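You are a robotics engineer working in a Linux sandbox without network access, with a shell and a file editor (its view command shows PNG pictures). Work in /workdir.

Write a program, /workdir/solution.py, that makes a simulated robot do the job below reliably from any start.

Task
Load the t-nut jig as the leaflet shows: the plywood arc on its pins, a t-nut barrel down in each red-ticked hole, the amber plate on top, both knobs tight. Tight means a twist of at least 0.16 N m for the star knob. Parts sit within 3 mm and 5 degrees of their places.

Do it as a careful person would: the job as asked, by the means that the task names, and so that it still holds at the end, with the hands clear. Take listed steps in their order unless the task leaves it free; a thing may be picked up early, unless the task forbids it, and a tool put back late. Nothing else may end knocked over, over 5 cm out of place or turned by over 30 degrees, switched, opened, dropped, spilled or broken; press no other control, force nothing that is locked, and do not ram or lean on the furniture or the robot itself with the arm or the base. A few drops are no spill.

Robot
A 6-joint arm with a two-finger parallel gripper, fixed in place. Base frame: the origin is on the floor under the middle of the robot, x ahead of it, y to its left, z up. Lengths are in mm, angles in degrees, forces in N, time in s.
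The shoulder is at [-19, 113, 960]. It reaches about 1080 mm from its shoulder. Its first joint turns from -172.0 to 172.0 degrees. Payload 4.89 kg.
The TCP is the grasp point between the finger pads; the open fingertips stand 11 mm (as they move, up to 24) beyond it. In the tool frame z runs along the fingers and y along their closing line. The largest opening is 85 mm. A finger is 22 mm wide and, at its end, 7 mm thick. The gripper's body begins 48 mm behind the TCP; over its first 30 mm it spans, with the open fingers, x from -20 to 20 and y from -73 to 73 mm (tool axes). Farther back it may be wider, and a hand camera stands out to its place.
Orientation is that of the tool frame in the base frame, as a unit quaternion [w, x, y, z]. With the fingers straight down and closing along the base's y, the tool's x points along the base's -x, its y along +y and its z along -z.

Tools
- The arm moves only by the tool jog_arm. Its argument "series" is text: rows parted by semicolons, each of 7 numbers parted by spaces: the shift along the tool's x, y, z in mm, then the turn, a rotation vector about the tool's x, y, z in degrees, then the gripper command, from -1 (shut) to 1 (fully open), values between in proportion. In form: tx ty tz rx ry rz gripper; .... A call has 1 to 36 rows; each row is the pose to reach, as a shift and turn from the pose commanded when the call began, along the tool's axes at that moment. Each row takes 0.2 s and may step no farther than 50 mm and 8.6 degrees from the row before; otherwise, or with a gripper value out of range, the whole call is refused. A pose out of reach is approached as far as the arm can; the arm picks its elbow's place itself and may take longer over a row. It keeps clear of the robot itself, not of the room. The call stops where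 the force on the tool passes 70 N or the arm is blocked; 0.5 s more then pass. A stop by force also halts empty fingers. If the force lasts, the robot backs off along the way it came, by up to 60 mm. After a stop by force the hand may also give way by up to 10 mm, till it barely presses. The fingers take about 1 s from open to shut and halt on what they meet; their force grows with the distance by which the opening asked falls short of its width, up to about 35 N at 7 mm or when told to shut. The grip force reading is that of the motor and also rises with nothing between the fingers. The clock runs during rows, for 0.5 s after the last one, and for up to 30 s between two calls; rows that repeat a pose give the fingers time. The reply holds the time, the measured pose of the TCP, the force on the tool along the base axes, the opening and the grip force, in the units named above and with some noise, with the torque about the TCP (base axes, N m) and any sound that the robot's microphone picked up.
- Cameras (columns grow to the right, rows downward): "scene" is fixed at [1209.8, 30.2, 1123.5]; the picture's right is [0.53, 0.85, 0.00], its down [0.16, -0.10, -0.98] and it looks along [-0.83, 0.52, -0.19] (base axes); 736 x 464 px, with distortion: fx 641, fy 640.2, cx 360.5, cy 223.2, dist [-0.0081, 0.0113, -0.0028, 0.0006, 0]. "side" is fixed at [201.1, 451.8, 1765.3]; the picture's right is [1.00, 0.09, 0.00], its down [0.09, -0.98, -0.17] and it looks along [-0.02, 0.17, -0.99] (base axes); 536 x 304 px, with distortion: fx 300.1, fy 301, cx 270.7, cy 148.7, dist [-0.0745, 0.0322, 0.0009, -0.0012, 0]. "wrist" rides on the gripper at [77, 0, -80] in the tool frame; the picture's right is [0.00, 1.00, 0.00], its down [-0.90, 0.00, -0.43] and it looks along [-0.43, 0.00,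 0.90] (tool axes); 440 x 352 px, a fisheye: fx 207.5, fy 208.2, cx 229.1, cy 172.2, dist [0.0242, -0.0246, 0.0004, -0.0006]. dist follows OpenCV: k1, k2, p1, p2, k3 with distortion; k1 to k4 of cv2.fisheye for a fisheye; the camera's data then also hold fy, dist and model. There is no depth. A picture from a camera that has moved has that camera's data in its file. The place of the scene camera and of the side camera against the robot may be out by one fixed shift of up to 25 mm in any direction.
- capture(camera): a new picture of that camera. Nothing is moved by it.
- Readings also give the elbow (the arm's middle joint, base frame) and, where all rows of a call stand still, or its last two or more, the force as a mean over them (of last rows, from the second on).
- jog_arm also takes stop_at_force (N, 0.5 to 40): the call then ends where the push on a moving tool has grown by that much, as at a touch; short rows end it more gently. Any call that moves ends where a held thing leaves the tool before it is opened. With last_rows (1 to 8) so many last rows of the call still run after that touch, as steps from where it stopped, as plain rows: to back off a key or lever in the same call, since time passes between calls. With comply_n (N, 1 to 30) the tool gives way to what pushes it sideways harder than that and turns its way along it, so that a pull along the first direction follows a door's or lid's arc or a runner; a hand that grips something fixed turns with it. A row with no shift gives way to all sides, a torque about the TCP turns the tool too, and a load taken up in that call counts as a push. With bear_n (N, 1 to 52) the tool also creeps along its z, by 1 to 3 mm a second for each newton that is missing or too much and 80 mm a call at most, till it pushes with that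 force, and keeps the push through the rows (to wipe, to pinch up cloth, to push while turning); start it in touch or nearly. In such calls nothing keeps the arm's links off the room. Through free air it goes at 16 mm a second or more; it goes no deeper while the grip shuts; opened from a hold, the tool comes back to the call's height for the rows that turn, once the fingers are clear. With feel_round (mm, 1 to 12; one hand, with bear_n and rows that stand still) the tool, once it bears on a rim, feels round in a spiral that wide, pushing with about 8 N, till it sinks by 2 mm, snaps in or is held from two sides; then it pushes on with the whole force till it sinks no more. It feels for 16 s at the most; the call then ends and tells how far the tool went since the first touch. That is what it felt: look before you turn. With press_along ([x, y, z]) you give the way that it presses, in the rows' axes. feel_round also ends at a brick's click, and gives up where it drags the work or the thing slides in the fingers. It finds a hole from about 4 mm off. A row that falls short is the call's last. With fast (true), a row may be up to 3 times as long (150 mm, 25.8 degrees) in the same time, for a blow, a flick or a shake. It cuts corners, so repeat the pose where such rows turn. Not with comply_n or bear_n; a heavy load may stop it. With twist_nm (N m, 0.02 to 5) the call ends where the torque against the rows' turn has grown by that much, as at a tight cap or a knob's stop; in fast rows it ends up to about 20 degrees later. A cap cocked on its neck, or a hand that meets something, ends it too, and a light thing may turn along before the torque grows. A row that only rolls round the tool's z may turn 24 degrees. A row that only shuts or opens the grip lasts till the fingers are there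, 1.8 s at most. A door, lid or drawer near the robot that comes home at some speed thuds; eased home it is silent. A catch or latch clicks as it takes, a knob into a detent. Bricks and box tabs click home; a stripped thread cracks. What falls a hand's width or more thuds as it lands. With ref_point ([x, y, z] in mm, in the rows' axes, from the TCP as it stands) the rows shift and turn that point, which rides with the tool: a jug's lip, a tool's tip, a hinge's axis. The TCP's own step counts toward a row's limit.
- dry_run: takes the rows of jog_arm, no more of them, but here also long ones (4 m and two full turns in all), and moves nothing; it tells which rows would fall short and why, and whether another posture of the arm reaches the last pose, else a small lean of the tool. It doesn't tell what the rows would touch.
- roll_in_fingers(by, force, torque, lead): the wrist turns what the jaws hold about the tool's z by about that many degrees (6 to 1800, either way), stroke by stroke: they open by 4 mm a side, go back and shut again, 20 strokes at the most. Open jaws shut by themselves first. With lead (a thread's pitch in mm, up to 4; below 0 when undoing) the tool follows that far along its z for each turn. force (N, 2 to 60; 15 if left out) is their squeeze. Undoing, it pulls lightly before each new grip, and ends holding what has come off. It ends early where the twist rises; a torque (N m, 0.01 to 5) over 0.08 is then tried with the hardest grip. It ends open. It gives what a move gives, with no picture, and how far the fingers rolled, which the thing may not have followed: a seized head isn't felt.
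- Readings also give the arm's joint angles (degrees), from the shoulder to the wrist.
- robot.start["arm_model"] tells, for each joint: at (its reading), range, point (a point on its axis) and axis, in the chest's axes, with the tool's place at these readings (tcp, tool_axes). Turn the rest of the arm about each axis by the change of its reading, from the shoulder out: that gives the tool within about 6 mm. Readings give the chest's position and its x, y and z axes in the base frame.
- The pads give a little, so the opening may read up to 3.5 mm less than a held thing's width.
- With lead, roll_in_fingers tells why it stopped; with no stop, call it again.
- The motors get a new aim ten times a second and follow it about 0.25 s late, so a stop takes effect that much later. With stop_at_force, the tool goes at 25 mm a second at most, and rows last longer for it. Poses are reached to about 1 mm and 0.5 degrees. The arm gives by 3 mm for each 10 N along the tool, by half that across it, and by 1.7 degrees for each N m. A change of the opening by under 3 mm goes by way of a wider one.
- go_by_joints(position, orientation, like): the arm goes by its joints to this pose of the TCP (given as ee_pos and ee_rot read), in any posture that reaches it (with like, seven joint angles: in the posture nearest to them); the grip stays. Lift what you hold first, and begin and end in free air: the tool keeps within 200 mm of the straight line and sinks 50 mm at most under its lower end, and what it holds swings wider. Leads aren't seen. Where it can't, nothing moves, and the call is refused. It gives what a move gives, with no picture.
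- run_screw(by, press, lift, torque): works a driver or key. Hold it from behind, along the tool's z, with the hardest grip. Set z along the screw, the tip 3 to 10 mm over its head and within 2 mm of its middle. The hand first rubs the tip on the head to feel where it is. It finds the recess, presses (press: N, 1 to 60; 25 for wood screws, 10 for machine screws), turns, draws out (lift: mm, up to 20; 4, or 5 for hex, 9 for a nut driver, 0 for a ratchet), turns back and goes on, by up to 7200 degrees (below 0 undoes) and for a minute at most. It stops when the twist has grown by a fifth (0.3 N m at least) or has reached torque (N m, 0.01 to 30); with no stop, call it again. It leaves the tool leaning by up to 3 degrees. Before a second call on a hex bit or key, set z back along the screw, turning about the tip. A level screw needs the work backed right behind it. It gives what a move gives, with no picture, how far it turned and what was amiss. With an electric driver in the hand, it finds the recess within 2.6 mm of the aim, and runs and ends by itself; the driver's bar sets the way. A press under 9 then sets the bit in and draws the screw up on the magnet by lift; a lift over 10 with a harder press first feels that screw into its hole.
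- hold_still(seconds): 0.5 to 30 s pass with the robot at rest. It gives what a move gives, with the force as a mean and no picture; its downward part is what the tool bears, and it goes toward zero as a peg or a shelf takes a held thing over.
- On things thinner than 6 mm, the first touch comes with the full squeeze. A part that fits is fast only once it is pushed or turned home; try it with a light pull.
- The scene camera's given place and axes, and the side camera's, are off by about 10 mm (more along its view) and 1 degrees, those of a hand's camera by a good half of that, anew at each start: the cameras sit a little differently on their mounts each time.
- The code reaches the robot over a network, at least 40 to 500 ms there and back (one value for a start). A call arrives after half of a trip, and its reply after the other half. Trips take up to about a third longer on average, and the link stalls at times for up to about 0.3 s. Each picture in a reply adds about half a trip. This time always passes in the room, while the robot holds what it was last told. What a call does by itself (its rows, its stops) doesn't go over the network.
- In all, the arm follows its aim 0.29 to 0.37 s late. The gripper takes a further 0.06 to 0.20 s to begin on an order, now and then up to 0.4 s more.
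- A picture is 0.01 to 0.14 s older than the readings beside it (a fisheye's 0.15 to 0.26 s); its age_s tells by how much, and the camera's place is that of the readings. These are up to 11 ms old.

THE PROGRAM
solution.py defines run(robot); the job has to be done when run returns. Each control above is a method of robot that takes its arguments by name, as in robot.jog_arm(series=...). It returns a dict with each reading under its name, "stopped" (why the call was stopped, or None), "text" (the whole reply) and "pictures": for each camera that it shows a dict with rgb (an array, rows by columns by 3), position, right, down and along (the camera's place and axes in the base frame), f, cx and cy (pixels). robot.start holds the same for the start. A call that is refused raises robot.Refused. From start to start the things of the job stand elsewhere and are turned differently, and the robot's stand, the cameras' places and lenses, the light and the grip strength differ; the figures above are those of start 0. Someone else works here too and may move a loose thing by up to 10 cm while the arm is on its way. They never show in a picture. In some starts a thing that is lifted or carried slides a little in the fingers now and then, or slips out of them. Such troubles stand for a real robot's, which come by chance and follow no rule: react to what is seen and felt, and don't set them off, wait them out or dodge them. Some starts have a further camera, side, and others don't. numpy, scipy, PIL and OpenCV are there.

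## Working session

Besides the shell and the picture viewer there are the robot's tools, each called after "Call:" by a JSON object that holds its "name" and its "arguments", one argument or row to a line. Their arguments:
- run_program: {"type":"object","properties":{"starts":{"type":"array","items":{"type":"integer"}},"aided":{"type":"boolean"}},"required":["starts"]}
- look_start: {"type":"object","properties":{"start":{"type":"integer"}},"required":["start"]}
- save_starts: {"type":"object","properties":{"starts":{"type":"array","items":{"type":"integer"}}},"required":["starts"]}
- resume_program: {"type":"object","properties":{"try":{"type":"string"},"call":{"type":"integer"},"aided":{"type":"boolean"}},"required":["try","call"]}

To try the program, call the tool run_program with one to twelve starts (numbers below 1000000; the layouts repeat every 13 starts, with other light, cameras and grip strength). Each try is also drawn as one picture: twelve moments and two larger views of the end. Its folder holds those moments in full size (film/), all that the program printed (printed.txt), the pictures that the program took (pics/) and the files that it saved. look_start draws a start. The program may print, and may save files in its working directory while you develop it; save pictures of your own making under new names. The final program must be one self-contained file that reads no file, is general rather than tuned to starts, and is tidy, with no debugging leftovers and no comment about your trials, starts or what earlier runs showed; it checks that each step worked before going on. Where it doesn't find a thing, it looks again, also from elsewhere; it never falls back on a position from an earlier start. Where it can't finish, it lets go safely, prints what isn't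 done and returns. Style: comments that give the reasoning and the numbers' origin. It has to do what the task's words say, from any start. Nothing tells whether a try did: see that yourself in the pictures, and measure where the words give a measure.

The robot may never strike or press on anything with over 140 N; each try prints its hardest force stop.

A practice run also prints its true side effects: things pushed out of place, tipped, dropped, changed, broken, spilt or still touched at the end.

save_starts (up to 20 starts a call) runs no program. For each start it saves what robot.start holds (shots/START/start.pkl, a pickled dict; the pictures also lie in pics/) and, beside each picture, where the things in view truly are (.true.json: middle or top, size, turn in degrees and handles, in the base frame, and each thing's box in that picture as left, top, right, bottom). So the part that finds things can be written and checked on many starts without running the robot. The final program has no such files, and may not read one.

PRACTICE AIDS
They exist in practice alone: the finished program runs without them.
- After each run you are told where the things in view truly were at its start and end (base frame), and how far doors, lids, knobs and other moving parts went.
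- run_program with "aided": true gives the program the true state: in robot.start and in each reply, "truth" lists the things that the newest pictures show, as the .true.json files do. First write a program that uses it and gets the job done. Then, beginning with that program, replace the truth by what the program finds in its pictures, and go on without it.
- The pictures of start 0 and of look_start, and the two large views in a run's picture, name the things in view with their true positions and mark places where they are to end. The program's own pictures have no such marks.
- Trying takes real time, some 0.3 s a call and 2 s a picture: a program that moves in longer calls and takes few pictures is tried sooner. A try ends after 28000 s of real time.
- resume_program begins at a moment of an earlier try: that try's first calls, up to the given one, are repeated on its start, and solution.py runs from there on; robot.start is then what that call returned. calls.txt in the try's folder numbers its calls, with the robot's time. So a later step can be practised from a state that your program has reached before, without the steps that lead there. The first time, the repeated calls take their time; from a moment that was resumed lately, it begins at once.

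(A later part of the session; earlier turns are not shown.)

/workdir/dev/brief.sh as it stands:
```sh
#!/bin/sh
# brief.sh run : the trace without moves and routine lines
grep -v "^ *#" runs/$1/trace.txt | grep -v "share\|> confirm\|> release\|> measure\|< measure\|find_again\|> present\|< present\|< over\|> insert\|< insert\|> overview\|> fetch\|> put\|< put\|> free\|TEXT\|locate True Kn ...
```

Call:
{"name": "run_program", "arguments": {
  "starts": [55,57,58,59,60,63,64,67],
  "aided": true
}}

```text
start 55: the program ran to its end; ended at 2261 s after 1144 calls; force stops 0; side effects: none; picture: runs/020_start55/film.png
truly, at the start (base frame, mm): drilled plywood arc middle [648.0, 226.0, 747.0], turned -95.0 degrees; long t-nut middle [724.0, 225.0, 748.0], turned -151.0 degrees; long t-nut middle [576.0, 162.0, 748.0], turned -12.0 degrees; long t-nut middle [982.0, 316.0, 748.0], turned 12.0 degrees; long t-nut middle [598.0, 75.0, 748.0], turned -39.0 degrees; long t-nut middle [836.0, 385.0, 748.0], turned 14.0 degrees; long t-nut middle [682.0, 140.0, 748.0], turned -37.0 degrees; amber pressure plate middle [687.0, -155.0, 745.0], turned -66.0 degrees; star knob middle [888.0, -185.0, 753.0], turned -1.0 degrees; star knob middle [830.0, -237.0, 753.0], turned 140.0 degrees
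truly, at the end (base frame, mm): drilled plywood arc middle [814.0, 50.0, 765.0], turned -90.0 degrees; long t-nut middle [849.0, 51.0, 774.0], turned -165.0 degrees; long t-nut middle [802.0, 96.0, 774.0], turned -25.0 degrees; long t-nut middle [802.0, 5.0, 774.0], turned -9.0 degrees; long t-nut middle [825.0, 106.0, 774.0], turned -23.0 degrees; long t-nut middle [826.0, -5.0, 774.0], turned 128.0 degrees; long t-nut middle [824.0, 50.0, 774.0], turned -52.0 degrees; amber pressure plate middle [822.0, 51.0, 786.0], turned 90.0 degrees; star knob middle [823.0, -66.0, 805.0], turned 0.0 degrees; star knob middle [823.0, 166.0, 805.0], turned 167.0 degrees; t-nut board middle [838.0, 285.0, 749.0], turned -90.0 degrees; leaflet middle [1069.0, 58.0, 873.0], turned -98.0 degrees
Looking again: dev drop.
Looking again: dev drop.
Looking again: the held thing left the tool.
Looking again: the t-nut does not go into its seat.
Looking again: dev drop.
Looking again: dev drop.
real 2292 sim 2261 pics 305

start 57: the program ran to its end; ended at 1066 s after 431 calls; force stops 0; side effects: none; picture: runs/020_start57/film.png
truly, at the start (base frame, mm): drilled plywood arc middle [598.0, -584.0, 747.0], turned 169.0 degrees; long t-nut middle [506.0, -683.0, 748.0], turned 164.0 degrees; long t-nut middle [574.0, -531.0, 748.0], turned 167.0 degrees; long t-nut middle [721.0, -688.0, 748.0], turned 95.0 degrees; long t-nut middle [554.0, -708.0, 748.0], turned 106.0 degrees; long t-nut middle [688.0, -637.0, 748.0], turned 162.0 degrees; long t-nut middle [418.0, -574.0, 748.0], turned 34.0 degrees; amber pressure plate middle [190.0, -593.0, 745.0], turned 1.0 degrees; star knob middle [79.0, -785.0, 753.0], turned -13.0 degrees; star knob middle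 [378.0, -652.0, 753.0], turned -146.0 degrees; black spacer middle [-30.0, -661.0, 765.0], turned 180.0 degrees; end bushing middle [-30.0, -709.0, 767.0], turned 180.0 degrees; middle bushing middle [-30.0, -757.0, 770.0], turned -180.0 degrees; left peg board middle [-30.0, -733.0, 760.0], turned 180.0 degrees; purple pen blank middle [-30.0, -805.0, 784.0], turned 180.0 degrees
truly, at the end (base frame, mm): drilled plywood arc middle [400.0, -764.0, 765.0], turned 180.0 degrees; long t-nut middle [399.0, -774.0, 774.0], turned -166.0 degrees; long t-nut middle [455.0, -776.0, 774.0], turned 152.0 degrees; long t-nut middle [344.0, -775.0, 774.0], turned 51.0 degrees; long t-nut middle [399.0, -799.0, 774.0], turned 12.0 degrees; long t-nut middle [354.0, -752.0, 774.0], turned 147.0 degrees; long t-nut middle [445.0, -752.0, 774.0], turned 34.0 degrees; amber pressure plate middle [399.0, -773.0, 786.0], turned 0.0 degrees; star knob middle [284.0, -773.0, 805.0], turned -15.0 degrees; star knob middle [516.0, -773.0, 805.0], turned -132.0 degrees; t-nut board middle [635.0, -788.0, 749.0], turned 180.0 degrees; leaflet middle [268.0, -996.0, 873.0], turned 178.0 degrees
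Looking again: dev drop.
real 1031 sim 1065 pics 113

start 58: the program ran to its end; ended at 5826 s after 2190 calls; force stops 0; side effects: tj knob0 on the floor; picture: runs/020_start58/film.png
truly, at the start (base frame, mm): drilled plywood arc middle [232.0, 613.0, 747.0], turned 2.0 degrees; long t-nut middle [340.0, 525.0, 748.0], turned 139.0 degrees; long t-nut middle [315.0, 850.0, 748.0], turned -44.0 degrees; long t-nut middle [15.0, 716.0, 748.0], turned -146.0 degrees; long t-nut middle [454.0, 657.0, 748.0], turned 161.0 degrees; long t-nut middle [137.0, 664.0, 748.0], turned 176.0 degrees; long t-nut middle [219.0, 556.0, 748.0], turned 17.0 degrees; amber pressure plate middle [555.0, 590.0, 745.0], turned 1.0 degrees; star knob middle [549.0, 789.0, 753.0], turned -81.0 degrees; star knob middle [454.0, 870.0, 753.0], turned -95.0 degrees
truly, at the end (base frame, mm): drilled plywood arc middle [350.0, 764.0, 765.0], turned 0.0 degrees; long t-nut middle [295.0, 776.0, 774.0], turned -176.0 degrees; long t-nut middle [396.0, 752.0, 774.0], turned -57.0 degrees; long t-nut middle [350.0, 799.0, 774.0], turned -158.0 degrees; long t-nut middle [406.0, 776.0, 774.0], turned -67.0 degrees; long t-nut middle [350.0, 773.0, 774.0], turned 162.0 degrees; long t-nut middle [305.0, 752.0, 774.0], turned 16.0 degrees; amber pressure plate middle [351.0, 772.0, 786.0], turned 180.0 degrees; star knob middle [299.0, 219.0, 13.0], turned -67.0 degrees; star knob middle [234.0, 773.0, 805.0], turned -72.0 degrees; t-nut board middle [115.0, 788.0, 749.0], turned 0.0 degrees; leaflet middle [399.0, 1059.0, 873.0], turned -6.0 degrees
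Looking again: dev drop.
Looking again: dev drop.
Looking again: dev drop.
Looking again: no star knob was found.
Looking again: no star knob was found.
Looking again: no star knob was found.
Looking again: no star knob was found.
Looking again: no star knob was found.
Looking again: no star knob was found.
Looking again: no star knob was found.
Looking again: no star knob was found.
Not finished: the star knob could not be loaded. Still to be loaded: 1 x star knob.
real 6454 sim 5826 pics 603

start 59: the program ran to its end; ended at 1840 s after 901 calls; force stops 0; side effects: none; picture: runs/020_start59/film.png
truly, at the start (base frame, mm): drilled plywood arc middle [128.0, 599.0, 747.0], turned -13.0 degrees; long t-nut middle [-88.0, 884.0, 748.0], turned 17.0 degrees; long t-nut middle [134.0, 846.0, 748.0], turned -88.0 degrees; long t-nut middle [-142.0, 699.0, 748.0], turned 132.0 degrees; long t-nut middle [213.0, 874.0, 748.0], turned 40.0 degrees; long t-nut middle [97.0, 666.0, 748.0], turned -140.0 degrees; long t-nut middle [345.0, 687.0, 748.0], turned -137.0 degrees; amber pressure plate middle [451.0, 648.0, 745.0], turned 179.0 degrees; star knob middle [439.0, 838.0, 753.0], turned -29.0 degrees; star knob middle [502.0, 770.0, 753.0], turned 122.0 degrees
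truly, at the end (base frame, mm): drilled plywood arc middle [200.0, 764.0, 765.0], turned 0.0 degrees; long t-nut middle [246.0, 752.0, 774.0], turned 2.0 degrees; long t-nut middle [200.0, 799.0, 774.0], turned -90.0 degrees; long t-nut middle [144.0, 775.0, 774.0], turned 151.0 degrees; long t-nut middle [255.0, 776.0, 774.0], turned 39.0 degrees; long t-nut middle [154.0, 752.0, 774.0], turned -136.0 degrees; long t-nut middle [200.0, 774.0, 774.0], turned -152.0 degrees; amber pressure plate middle [200.0, 773.0, 786.0], turned 180.0 degrees; star knob middle [316.0, 773.0, 805.0], turned -11.0 degrees; star knob middle [84.0, 773.0, 805.0], turned 152.0 degrees; t-nut board middle [-35.0, 788.0, 749.0], turned 0.0 degrees; leaflet middle [217.0, 1012.0, 873.0], turned 0.0 degrees
Looking again: dev drop.
Looking again: the amber plate is not where it was measured.
Looking again: dev drop.
Looking again: dev drop.
real 1853 sim 1840 pics 257

start 60: the program ran to its end; ended at 1754 s after 877 calls; force stops 0; side effects: none; picture: runs/020_start60/film.png
truly, at the start (base frame, mm): drilled plywood arc middle [423.0, 358.0, 747.0], turned -48.0 degrees; long t-nut middle [588.0, 613.0, 748.0], turned -115.0 degrees; long t-nut middle [469.0, 577.0, 748.0], turned -58.0 degrees; long t-nut middle [457.0, 207.0, 748.0], turned -82.0 degrees; long t-nut middle [549.0, 205.0, 748.0], turned 171.0 degrees; long t-nut middle [436.0, 459.0, 748.0], turned 100.0 degrees; long t-nut middle [418.0, 564.0, 748.0], turned 147.0 degrees; amber pressure plate middle [750.0, 84.0, 745.0], turned 162.0 degrees; star knob middle [873.0, 236.0, 753.0], turned -56.0 degrees; star knob middle [830.0, 308.0, 753.0], turned 126.0 degrees
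truly, at the end (base frame, mm): drilled plywood arc middle [681.0, 328.0, 765.0], turned -45.0 degrees; long t-nut middle [706.0, 353.0, 774.0], turned -99.0 degrees; long t-nut middle [688.0, 335.0, 774.0], turned -75.0 degrees; long t-nut middle [640.0, 352.0, 774.0], turned -83.0 degrees; long t-nut middle [650.0, 376.0, 774.0], turned -146.0 degrees; long t-nut middle [705.0, 288.0, 774.0], turned 29.0 degrees; long t-nut middle [728.0, 297.0, 774.0], turned 84.0 degrees; amber pressure plate middle [688.0, 335.0, 786.0], turned 135.0 degrees; star knob middle [770.0, 253.0, 805.0], turned -58.0 degrees; star knob middle [606.0, 417.0, 805.0], turned -179.0 degrees; t-nut board middle [532.0, 511.0, 749.0], turned -45.0 degrees; leaflet middle [834.0, 496.0, 873.0], turned -44.0 degrees
Looking again: dev drop.
Looking again: the held thing left the tool.
Looking again: dev drop.
Looking again: dev drop.
Looking again: dev drop.
real 1739 sim 1754 pics 234

start 63: the program ran to its end; ended at 2036 s after 974 calls; force stops 0; side effects: none; picture: runs/020_start63/film.png
truly, at the start (base frame, mm): drilled plywood arc middle [373.0, 450.0, 747.0], turned -84.0 degrees; long t-nut middle [493.0, 344.0, 748.0], turned 24.0 degrees; long t-nut middle [822.0, 413.0, 748.0], turned 81.0 degrees; long t-nut middle [641.0, 577.0, 748.0], turned 135.0 degrees; long t-nut middle [496.0, 441.0, 748.0], turned 7.0 degrees; long t-nut middle [547.0, 307.0, 748.0], turned 59.0 degrees; long t-nut middle [425.0, 599.0, 748.0], turned 93.0 degrees; amber pressure plate middle [681.0, 260.0, 745.0], turned -41.0 degrees; star knob middle [844.0, 217.0, 753.0], turned 127.0 degrees; star knob middle [930.0, 276.0, 753.0], turned -178.0 degrees
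truly, at the end (base frame, mm): drilled plywood arc middle [681.0, 399.0, 765.0], turned -45.0 degrees; long t-nut middle [640.0, 423.0, 774.0], turned 25.0 degrees; long t-nut middle [729.0, 368.0, 774.0], turned 83.0 degrees; long t-nut middle [705.0, 358.0, 774.0], turned 153.0 degrees; long t-nut middle [688.0, 406.0, 774.0], turned -1.0 degrees; long t-nut middle [650.0, 446.0, 774.0], turned 89.0 degrees; long t-nut middle [706.0, 423.0, 774.0], turned 66.0 degrees; amber pressure plate middle [687.0, 405.0, 786.0], turned -45.0 degrees; star knob middle [606.0, 487.0, 805.0], turned 153.0 degrees; star knob middle [770.0, 323.0, 805.0], turned -162.0 degrees; t-nut board middle [532.0, 582.0, 749.0], turned -45.0 degrees; leaflet middle [853.0, 572.0, 873.0], turned -45.0 degrees
Looking again: dev drop.
Looking again: dev drop.
Looking again: dev drop.
Looking again: dev drop.
Looking again: dev drop.
real 2003 sim 2036 pics 276

start 64: the program ran to its end; ended at 1852 s after 836 calls; force stops 0; side effects: none; picture: runs/020_start64/film.png
truly, at the start (base frame, mm): drilled plywood arc middle [190.0, 614.0, 747.0], turned 0.0 degrees; long t-nut middle [201.0, 674.0, 748.0], turned -15.0 degrees; long t-nut middle [253.0, 537.0, 748.0], turned -5.0 degrees; long t-nut middle [276.0, 843.0, 748.0], turned -44.0 degrees; long t-nut middle [187.0, 818.0, 748.0], turned 175.0 degrees; long t-nut middle [15.0, 890.0, 748.0], turned 141.0 degrees; long t-nut middle [72.0, 917.0, 748.0], turned 117.0 degrees; amber pressure plate middle [467.0, 612.0, 745.0], turned -170.0 degrees; star knob middle [622.0, 787.0, 753.0], turned -54.0 degrees; star knob middle [570.0, 716.0, 753.0], turned -117.0 degrees; t-nut board middle [115.0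, 788.0, 749.0], turned 0.0 degrees
truly, at the end (base frame, mm): drilled plywood arc middle [350.0, 764.0, 765.0], turned 0.0 degrees; long t-nut middle [294.0, 775.0, 774.0], turned 16.0 degrees; long t-nut middle [304.0, 751.0, 774.0], turned 9.0 degrees; long t-nut middle [350.0, 799.0, 774.0], turned -59.0 degrees; long t-nut middle [350.0, 773.0, 774.0], turned -121.0 degrees; long t-nut middle [395.0, 751.0, 774.0], turned 113.0 degrees; long t-nut middle [405.0, 775.0, 774.0], turned 87.0 degrees; amber pressure plate middle [350.0, 772.0, 786.0], turned -180.0 degrees; star knob middle [466.0, 773.0, 805.0], turned -30.0 degrees; star knob middle [234.0, 773.0, 805.0], turned -90.0 degrees; t-nut board middle [115.0, 788.0, 749.0], turned 0.0 degrees; leaflet middle [364.0, 1006.0, 873.0], turned 9.0 degrees
Looking again: dev drop.
Looking again: the plywood arc has slid in the fingers.
Looking again: the t-nut is not where it was measured.
Looking again: dev drop.
Looking again: dev drop.
real 1690 sim 1852 pics 231

start 67: the program ran to its end; ended at 1981 s after 981 calls; force stops 0; side effects: none; picture: runs/020_start67/film.png
truly, at the start (base frame, mm): drilled plywood arc middle [128.0, 680.0, 747.0], turned 1.0 degrees; long t-nut middle [341.0, 636.0, 748.0], turned -61.0 degrees; long t-nut middle [15.0, 844.0, 748.0], turned -176.0 degrees; long t-nut middle [180.0, 578.0, 748.0], turned -98.0 degrees; long t-nut middle [316.0, 564.0, 748.0], turned 176.0 degrees; long t-nut middle [247.0, 886.0, 748.0], turned 160.0 degrees; long t-nut middle [352.0, 720.0, 748.0], turned 42.0 degrees; amber pressure plate middle [562.0, 628.0, 745.0], turned 4.0 degrees; star knob middle [571.0, 843.0, 753.0], turned -9.0 degrees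; star knob middle [615.0, 771.0, 753.0], turned 103.0 degrees
truly, at the end (base frame, mm): drilled plywood arc middle [350.0, 814.0, 765.0], turned 0.0 degrees; long t-nut middle [350.0, 824.0, 774.0], turned -60.0 degrees; long t-nut middle [350.0, 849.0, 774.0], turned 170.0 degrees; long t-nut middle [304.0, 802.0, 774.0], turned -99.0 degrees; long t-nut middle [295.0, 825.0, 774.0], turned -137.0 degrees; long t-nut middle [396.0, 802.0, 774.0], turned 130.0 degrees; long t-nut middle [405.0, 826.0, 774.0], turned -50.0 degrees; amber pressure plate middle [349.0, 823.0, 786.0], turned 0.0 degrees; star knob middle [466.0, 823.0, 805.0], turned -13.0 degrees; star knob middle [234.0, 823.0, 805.0], turned 139.0 degrees; t-nut board middle [115.0, 838.0, 749.0], turned 0.0 degrees; leaflet middle [436.0, 1056.0, 873.0], turned -3.0 degrees
Looking again: dev drop.
Looking again: dev drop.
Looking again: dev drop.
Looking again: the amber plate does not go into its seat.
Looking again: dev drop.
Looking again: dev drop.
real 1974 sim 1981 pics 254
```

```bash
cd /workdir; n=$(grep -n "<! insert the t-nut does not go" runs/020_start55/trace.txt | head -1 | cut -d: -f1); sed -n "$((n-95)),$((n))p" runs/020_start55/trace.txt | grep -v "share" | sed 's/ rv\[[^]]*\]//g; s/^ *//' | cut -c1-175 | head -50; sh dev/brief.sh 020_start55 170 | grep -A22 "held thing left" | grep -v "CAND knobs" | head -40
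```

```text
< strayed [P([696.2  328.2  739.25]) 0.32] of P([696.28 327.9  739.33]) rel P([-0.08  0.3  -0.08]) TRUE [696.0, 327.0, 748.0] yaw 158.0 tilt 0 0s
#754 jog_ t1330 [697.2 327.4 773.3] yaw 210.13 lean -0.06 side 0.22 w 33.7 F [ 0.6 -0.4  0.3] rows 11 {'comply_n': 20, 'stop_at_force': 6}  
> confirm Nut@[696.32 327.9  746.98]/0 s45.60
#756 pic 217
< strayed [P([696.28 328.2  739.26]) 0.31] of P([696.28 327.9  739.33]) rel P([-0.01  0.3  -0.07]) TRUE [696.0, 327.0, 748.0] yaw 158.0 tilt 0 0s
#757 jog_ t1333 [697.2 327.4 773.4] yaw 210.13 lean -0.06 side 0.22 w 21.7 F [0.6 0.2 0.3] rows 2   
#758 jog_ t1334 [696.7 327.6 803.7] yaw 210.13 lean -0.06 side 0.22 w 21.7 F [-0.2 -0.8  0.1] rows 6 {'comply_n': 4}  
< fetch None  90s
> insert P([825.28  -4.26 765.85])
> present P([825.28  -4.26 765.85]) 4.00
< over [P([825.83  -4.4  799.92]) 32.00]  0s
#759 jog_ t1337 [824.6  -6.6 840.8] yaw 165.30 lean -0.06 side -0.45 w 21.7 F [ 0.4  0.2 -0.2] rows 9   
#760 jog_ t1338 [824.8  -5.4 826.1] yaw 165.30 lean -0.13 side -0.10 w 21.7 F [-0.5  0.2 -0.9] rows 1   
#762 pic 218
< strayed [P([821.45  -3.32 791.4 ]) 3.62] of P([824.21  -5.46 792.33]) rel P([-3.47 -0.43 -0.93]) TRUE [824.0, -5.0, 797.0] yaw 113.0 tilt 0 0s
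< present 32.00  6s
#763 jog_ t1342 [825.1  -4.5 810.2] yaw 165.30 lean -0.11 side 0.01 w 21.7 F [-0.8 -0.5  3.5] rows 6 {'comply_n': 20, 'stop_at_force': 10}  
#764 jog_ t1343 [825.4  -4.5 810.2] yaw 165.30 lean -0.11 side 0.01 w 21.7 F [0.5 0.7 1.7] rows 13 {'comply_n': 2, 'stop_at_force': 6} stopped in row 6: the force on the tool 
#765 jog_ t1344 [825.1  -4.5 811.9] yaw 165.30 lean -0.11 side 0.01 w 21.7 F [ 0.3  0.8 -0.5] rows 2 {'comply_n': 20}  
#766 jog_ t1345 [826.1  -4.6 809.9] yaw 165.30 lean -0.11 side 0.01 w 21.7 F [ 0.7 -0.3 -0.4] rows 1 {'comply_n': 20, 'stop_at_force': 10}  
#767 jog_ t1348 [826.1  -4.9 803.3] yaw 165.30 lean -0.11 side 0.01 w 21.7 F [ 0.3 -0.3  2. ] rows 13 {'comply_n': 2, 'stop_at_force': 6} stopped in row 11: the force on the t
#768 jog_ t1349 [826.3  -4.8 805.2] yaw 165.30 lean -0.11 side 0.01 w 21.7 F [ 0.7  0.2 -0.1] rows 2 {'comply_n': 20}  
#769 jog_ t1351 [826.1  -4.8 835.1] yaw 165.30 lean -0.11 side 0.01 w 21.7 F [ 0.6 -0.2  0.2] rows 6 {'comply_n': 4}  
> present P([825.28  -4.26 765.85]) 2.00
< over [P([825.83  -4.4  799.92]) 32.00]  0s
#770 jog_ t1352 [826.   -4.6 826.5] yaw 165.30 lean -0.11 side 0.01 w 21.7 F [ 0.4 -0.3 -0.3] rows 1   
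#772 pic 219
< strayed [P([821.68  -2.33 792.37]) 4.39] of P([825.51  -4.46 792.53]) rel P([-4.22 -1.2  -0.15]) TRUE [825.0, -4.0, 797.0] yaw 113.0 tilt 0 0s
< over [P([828.14  -4.89 800.31]) 32.00]  0s
#773 jog_ t1355 [828.9  -4.  827.7] yaw 175.15 lean -3.15 side -1.24 w 21.7 F [-0.3  0.  -0.6] rows 2   
#775 pic 220
< strayed [P([826.42  -3.09 793.26]) 0.64] of P([825.9   -3.44 793.15]) rel P([0.27 0.56 0.11]) TRUE [829.0, -5.0, 798.0] yaw 123.0 tilt 3 0s
< present 32.00  7s
#776 jog_ t1358 [828.3  -5.1 810. ] yaw 175.15 lean -3.14 side -1.13 w 21.7 F [-0.4  0.1 -0.1] rows 7 {'comply_n': 20, 'stop_at_force': 10}  
#777 jog_ t1360 [828.4  -5.1 810. ] yaw 175.15 lean -3.14 side -1.13 w 21.7 F [1.  0.  1.1] rows 13 {'comply_n': 2, 'stop_at_force': 6} stopped in row 5: the force on the tool
#778 jog_ t1361 [828.7  -4.9 811.9] yaw 175.15 lean -3.14 side -1.13 w 21.7 F [0.1 0.6 0. ] rows 2 {'comply_n': 20}  
#779 jog_ t1362 [828.8  -4.1 810.2] yaw 175.15 lean -3.14 side -1.13 w 21.7 F [0.8 1.  0.1] rows 1 {'comply_n': 20, 'stop_at_force': 10}  
#780 jog_ t1363 [828.9  -4.1 810.1] yaw 175.15 lean -3.14 side -1.13 w 21.7 F [ 0.5 -0.6  1.3] rows 13 {'comply_n': 2, 'stop_at_force': 6} stopped in row 5: the force on the t
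#781 jog_ t1364 [828.4  -3.8 812. ] yaw 175.15 lean -3.14 side -1.13 w 21.7 F [ 0.7  0.6 -0.9] rows 2 {'comply_n': 20}  
#782 jog_ t1365 [828.7  -4.  810.3] yaw 175.15 lean -3.14 side -1.13 w 21.7 F [ 0.6  0.4 -1.2] rows 1 {'comply_n': 20, 'stop_at_force': 10}  
#783 jog_ t1367 [828.5  -4.  810.2] yaw 175.15 lean -3.37 side -1.12 w 21.7 F [ 1.6 -0.6  1.1] rows 13 {'comply_n': 2, 'stop_at_force': 6} stopped in row 5: the force on the t
#784 jog_ t1368 [828.6  -3.9 812.4] yaw 175.15 lean -3.37 side -1.12 w 21.7 F [ 0.5 -0.6 -0.1] rows 2 {'comply_n': 20}  
#785 jog_ t1369 [827.2  -4.6 809.9] yaw 175.15 lean -3.49 side -1.11 w 21.7 F [0.5 0.5 1.9] rows 2 {'comply_n': 20, 'stop_at_force': 10}  
#786 jog_ t1370 [827.2  -4.7 809.8] yaw 175.15 lean -3.49 side -1.11 w 21.7 F [ 0.2 -0.5  2.7] rows 13 {'comply_n': 2, 'stop_at_force': 6} stopped in row 6: the force on the t
#787 jog_ t1372 [827.2  -5.  811.9] yaw 175.15 lean -3.37 side -1.12 w 21.7 F [0.2 0.  0. ] rows 2 {'comply_n': 20}  
#788 jog_ t1373 [828.2  -4.8 810.2] yaw 175.15 lean -3.37 side -1.12 w 21.7 F [ 0.9  0.5 -0.2] rows 1 {'comply_n': 20, 'stop_at_force': 10}  
#789 jog_ t1374 [828.2  -5.3 810.2] yaw 175.15 lean -3.37 side -1.12 w 21.7 F [0.  0.  1.3] rows 13 {'comply_n': 2, 'stop_at_force': 6} stopped in row 5: the force on the tool
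#790 jog_ t1375 [828.2  -5.4 812.1] yaw 175.15 lean -3.37 side -1.12 w 21.7 F [ 0.9 -0.4  0.7] rows 2 {'comply_n': 20}  
#791 jog_ t1376 [828.2  -5.4 810. ] yaw 175.15 lean -3.37 side -1.12 w 21.7 F [-0.8  0.3  0.5] rows 1 {'comply_n': 20, 'stop_at_force': 10}  
#792 jog_ t1378 [828.4  -5.4 810. ] yaw 175.15 lean -3.49 side -1.11 w 21.7 F [0.2 0.  2.4] rows 13 {'comply_n': 2, 'stop_at_force': 6} stopped in row 5: the force on the tool
<! present the held thing left the tool
<! insert the held thing left the tool
> take_stock 
< locate True Plate@[ 686.99 -153.62 745.11]/0 s0.82 yaw -66.3 TRUE [687.0, -155.0, 745.0] yaw -66.0 tilt 0 2s
CAND nuts (985,317) (761,351) (703,-231) (702,-213) (702,-195) (736,-204) (729,-188) (740,349) (1111,-286)
< locate True Nut@[981.91 316.95 747.2 ]/0 s46.26 yaw -0.4 TRUE [982.0, 316.0, 748.0] yaw 12.0 tilt 0 1s
< locate True Nut@[760.93 352.98 747.2 ]/179 s23.96 yaw -177.0 TRUE [761.0, 352.0, 748.0] yaw -147.0 tilt 180 1s
< locate True Nut@[760.9 352.99 747.2 ]/179 s22.03 yaw 178.2 TRUE [761.0, 352.0, 748.0] yaw -147.0 tilt 180 2s
< take_stock True 111s
> grasp Nut@[981.91 316.95 747.2 ]/0 s46.26 P([975.44 315.23 772.38]) 34.00
< strayed [P([982.46 317.16 739.47]) 0.63] of P([981.87 316.95 739.55]) rel P([ 0.59 0.21 -0.09]) TRUE [982.0, 316.0, 748.0] yaw 12.0 tilt 0 0s
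< strayed [P([983.01 317.43 739.45]) 1.24] of P([981.87 316.95 739.55]) rel P([ 1.13 0.49 -0.1 ]) TRUE [982.0, 316.0, 748.0] yaw 12.0 tilt 0 0s
> set_down 
< release Nut@[696.74 303.1 747.68]/0 s46.26 3s
< locate True Nut@[696.82 303.62 747.21]/0 s45.98 yaw -0.9 TRUE [697.0, 303.0, 748.0] yaw 28.0 tilt 0 1s
> grasp Nut@[696.82 303.62 747.21]/0 s45.98 P([696.78 303.62 773.56]) 34.00
< strayed [P([696.9 303.77 739.49]) 0.21] of P([696.78 303.62 739.56]) rel P([ 0.12 0.15 -0.07]) TRUE [697.0, 303.0, 748.0] yaw 28.0 tilt 0 0s
< strayed [P([696.67 303.72 739.49]) 0.16] of P([696.78 303.62 739.56]) rel P([-0.11 0.1 -0.07]) TRUE [697.0, 303.0, 748.0] yaw 28.0 tilt 0 0s
< fetch None 49s
< strayed [P([801.05 6.78 794.21]) 1.51] of P([801.84 5.66 794.16]) rel P([-1.25 0.58 0.05]) TRUE [801.0, 6.0, 802.0] yaw 0.0 tilt 1 0s
< release Nut@[802.34 4.92 773.51]/0 s45.98 3s
< strayed [P([801.81 6.29 765.99]) 0.90] of P([801.85 5.41 765.85]) rel P([-0.89 -0.04 0.13]) TRUE [802.0, 5.0, 774.0] yaw 0.0 tilt 0 0s
< load Nut@[801.85 5.37 773.5 ]/0 s45.98 196s
```

```bash
cd /workdir && n=$(grep -n "<! insert the amber plate does not go" runs/020_start67/trace.txt | head -1 | cut -d: -f1); sed -n "$((n-100)),$((n))p" runs/020_start67/trace.txt | grep -v "share" | sed 's/ rv\[[^]]*\]//g; s/^ *//' | cut -c1-150 | grep -v "rows [123] " | head -70
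```

```text
> put Plate P([350.71 823.14 781.14])
> fetch Plate
> grasp Plate@[388.46 749.1  751.5 ]/16 s0.53 P([358.47 743.3  769.89]) 71.00
#608 jog_ t961 [356.8 734.2 801.3] yaw 180.39 lean -0.29 side 16.55 w 70.5 F [ 0.2 -0.4  0.5] rows 7   
> confirm Plate@[388.46 749.1  751.5 ]/16 s0.53
#610 pic 173
< strayed [P([387.37 750.41 746.64]) 1.10] of P([388.46 750.52 746.71]) rel P([-1.09 -0.12 -0.03]) TRUE [389.0, 745.0, 761.0] yaw 1.0 tilt 37 0s
#611 jog_ t965 [359.1 743.3 770.2] yaw 180.37 lean -0.17 side 16.55 w 70.5 F [ 0.   0.1 -0.8] rows 11 {'comply_n': 20, 'stop_at_force': 6}  
> confirm Plate@[388.46 749.1  751.5 ]/16 s0.53
#613 pic 174
< strayed [P([387.1  750.51 746.76]) 1.36] of P([388.46 750.52 746.71]) rel P([-1.36  0.01  0.05]) TRUE [389.0, 745.0, 761.0] yaw 1.0 tilt 37 0s
#615 jog_ t970 [358.9 743.5 799.4] yaw 180.20 lean 0.20 side 16.80 w 57.3 F [ 0.7  0.6 -0.9] rows 6 {'comply_n': 4}  
> insert P([350.71 823.14 781.14])
> present P([350.71 823.14 781.14]) 5.00
< over [P([321.38 823.18 805.84]) 68.00]  0s
#619 pic 175
< strayed [P([350.99 823.63 824.17]) 4.48] of P([351.18 821.96 821.22]) rel P([-0.2   1.68  2.95]) TRUE [351.0, 822.0, 838.0] yaw 0.0 tilt 21 0s
< present 68.00  5s
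#620 jog_ t975 [321.8 823.1 826.5] yaw 180.11 lean 0.34 side -0.11 w 57.3 F [-0.1  0.  -1.4] rows 7 {'comply_n': 20, 'stop_at_force': 10}  
#621 jog_ t979 [321.4 822.9 814.6] yaw 180.00 lean 0.00 side 0.00 w 57.3 F [ 0.8 -0.7  1.6] rows 23 {'comply_n': 2, 'stop_at_force': 6} stopped in row
#623 jog_ t982 [321.5 823.3 826.6] yaw 180.00 lean 0.11 side 0.00 w 57.3 F [-1.  -0.6 -1.6] rows 4 {'comply_n': 20, 'stop_at_force': 10}  
#624 jog_ t986 [322.2 823.  814.4] yaw 180.00 lean 0.00 side 0.00 w 57.3 F [ 0.3 -0.1  0.4] rows 24 {'comply_n': 2, 'stop_at_force': 6} stopped in row
#626 jog_ t989 [322.1 822.9 847.2] yaw 180.00 lean 0.11 side 0.00 w 57.3 F [-0.6  0.1 -1.5] rows 6 {'comply_n': 4}  
> present P([350.71 823.14 781.14]) 2.50
< over [P([321.38 823.18 805.84]) 68.00]  0s
#629 pic 176
< strayed [P([350.76 825.75 822.32]) 4.23] of P([350.58 823.9  819.44]) rel P([0.17 1.85 2.88]) TRUE [351.0, 824.0, 836.0] yaw 0.0 tilt 21 0s
< over [P([320.99 821.97 802.71]) 68.00]  0s
#632 pic 177
< strayed [P([350.33 824.29 820.42]) 1.30] of P([350.71 824.26 819.54]) rel P([-0.37  0.03  0.88]) TRUE [351.0, 823.0, 833.0] yaw 0.0 tilt 19 0s
< present 68.00  6s
#633 jog_ t995 [322.4 821.5 823.6] yaw 179.99 lean -0.80 side -1.83 w 57.3 F [ 0.3  0.2 -0.9] rows 6 {'comply_n': 20, 'stop_at_force': 10}  
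#634 jog_ t1000 [321.1 822.2 807.2] yaw 180.11 lean -0.46 side -1.83 w 57.3 F [-1.4  0.1  1.2] rows 24 {'comply_n': 2, 'stop_at_force': 6} stopped in 
#636 jog_ t1003 [321.7 822.8 823.9] yaw 180.11 lean -0.34 side -1.83 w 57.3 F [ 0.1 -1.  -1.6] rows 5 {'comply_n': 20, 'stop_at_force': 10}  
#637 jog_ t1008 [320.9 822.1 807.3] yaw 180.11 lean -0.46 side -1.83 w 57.0 F [-0.5  0.   0.4] rows 24 {'comply_n': 2, 'stop_at_force': 6} stopped in 
#639 jog_ t1011 [320.4 822.4 823.3] yaw 180.11 lean -0.34 side -1.83 w 57.0 F [-0.1 -0.9 -1.7] rows 5 {'comply_n': 20, 'stop_at_force': 10}  
#640 jog_ t1014 [320.9 822.4 813.7] yaw 179.99 lean -0.46 side -1.83 w 57.0 F [0.2 0.1 0.3] rows 23 {'comply_n': 2, 'stop_at_force': 6} stopped in row
#643 jog_ t1021 [320.5 822.1 807. ] yaw 179.99 lean -0.46 side -1.83 w 57.0 F [-0.4 -0.3  1.1] rows 24 {'comply_n': 2, 'stop_at_force': 6} stopped in 
#645 jog_ t1024 [320.6 822.  823.9] yaw 180.11 lean -0.34 side -1.83 w 57.0 F [-0.4 -0.5 -2.4] rows 5 {'comply_n': 20, 'stop_at_force': 10}  
#646 jog_ t1029 [320.9 822.  807.5] yaw 180.11 lean -0.46 side -1.83 w 57.0 F [-0.6  1.5 -2.2] rows 24 {'comply_n': 2, 'stop_at_force': 6} stopped in 
#648 jog_ t1032 [321.2 821.3 823.7] yaw 180.11 lean -0.34 side -1.83 w 57.0 F [-1.   0.  -1.5] rows 5 {'comply_n': 20, 'stop_at_force': 10}  
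#649 jog_ t1036 [320.9 822.  807.4] yaw 179.99 lean -0.46 side -1.83 w 57.0 F [-1.4  0.3  0.6] rows 24 {'comply_n': 2, 'stop_at_force': 6} stopped in 
#651 jog_ t1040 [320.9 822.  839.7] yaw 180.11 lean -0.34 side -1.83 w 57.0 F [ 0.3  0.8 -2.4] rows 6 {'comply_n': 4}  
> present P([350.71 823.14 781.14]) 2.50
< over [P([320.99 821.97 802.71]) 68.00]  0s
#654 pic 178
< strayed [P([350.33 823.34 819.99]) 1.49] of P([350.63 823.41 819.3 ]) rel P([-0.3  -0.08  0.69]) TRUE [351.0, 822.0, 833.0] yaw 0.0 tilt 20 0s
< present 68.00  3s
#655 jog_ t1044 [322.7 821.3 823.8] yaw 180.11 lean -0.34 side -1.83 w 57.0 F [ 0.1  0.5 -2.6] rows 6 {'comply_n': 20, 'stop_at_force': 10}  
#656 jog_ t1047 [322.6 821.7 813.3] yaw 179.99 lean -0.57 side -1.83 w 57.0 F [ 0.2 -0.7  0.3] rows 24 {'comply_n': 2, 'stop_at_force': 6} stopped in 
#659 jog_ t1053 [322.4 822.9 814.3] yaw 179.99 lean -0.57 side -1.83 w 57.0 F [1.  0.  0.3] rows 24 {'comply_n': 2, 'stop_at_force': 6} stopped in row
#662 jog_ t1059 [321.3 823.4 814.5] yaw 179.99 lean -0.57 side -1.83 w 57.0 F [ 0.5 -0.5  0.2] rows 24 {'comply_n': 2, 'stop_at_force': 6} stopped in 
#665 jog_ t1065 [320.3 823.  814.3] yaw 180.11 lean -0.57 side -1.83 w 57.0 F [-0.1  0.   0.5] rows 24 {'comply_n': 2, 'stop_at_force': 6} stopped in 
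#668 jog_ t1070 [320.  823.1 814.2] yaw 179.99 lean -0.57 side -1.83 w 57.0 F [ 1.1 -0.8  1.9] rows 24 {'comply_n': 2, 'stop_at_force': 6} stopped in 
#671 jog_ t1078 [319.8 822.  807.3] yaw 179.99 lean -0.57 side -1.83 w 57.0 F [ 0.4 -0.1  0.5] rows 24 {'comply_n': 2, 'stop_at_force': 6} stopped in 
#673 jog_ t1080 [320.4 821.3 823.7] yaw 179.99 lean -0.34 side -1.83 w 57.0 F [ 0.  -1.  -0.9] rows 5 {'comply_n': 20, 'stop_at_force': 10}  
#674 jog_ t1085 [319.8 822.  807.3] yaw 179.99 lean -0.57 side -1.72 w 57.0 F [-0.9  0.   0.6] rows 24 {'comply_n': 2, 'stop_at_force': 6} stopped in 
#676 jog_ t1088 [320.9 820.4 823.6] yaw 179.99 lean -0.46 side -1.60 w 57.0 F [ 0.2 -0.1 -2.6] rows 5 {'comply_n': 20, 'stop_at_force': 10}  
#677 jog_ t1092 [320.4 821.7 808.2] yaw 180.11 lean -0.46 side -1.72 w 57.0 F [ 1.1  0.1 -1.5] rows 24 {'comply_n': 2, 'stop_at_force': 6} stopped in 
#679 jog_ t1095 [321.7 819.9 823.8] yaw 179.99 lean -0.46 side -1.60 w 57.0 F [-0.2 -0.2 -1.8] rows 5 {'comply_n': 20, 'stop_at_force': 10}  
#680 jog_ t1099 [321.  820.6 810.7] yaw 180.11 lean -0.46 side -1.60 w 57.0 F [-0.7  0.1 -0.7] rows 24 {'comply_n': 2, 'stop_at_force': 6} stopped in 
#682 jog_ t1102 [322.6 821.2 823.8] yaw 179.99 lean -0.46 side -1.72 w 57.0 F [-0.3 -0.3 -2.2] rows 4 {'comply_n': 20, 'stop_at_force': 10}  
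#683 jog_ t1106 [320.8 820.6 810.6] yaw 179.99 lean -0.46 side -1.72 w 57.0 F [-0.7  0.3 -1.6] rows 24 {'comply_n': 2, 'stop_at_force': 6} stopped in 
#685 jog_ t1108 [320.8 820.4 844.4] yaw 179.99 lean -0.46 side -1.60 w 57.0 F [-0.4 -0.1 -1.7] rows 6 {'comply_n': 4}  
<! insert the amber plate does not go into its seat
```

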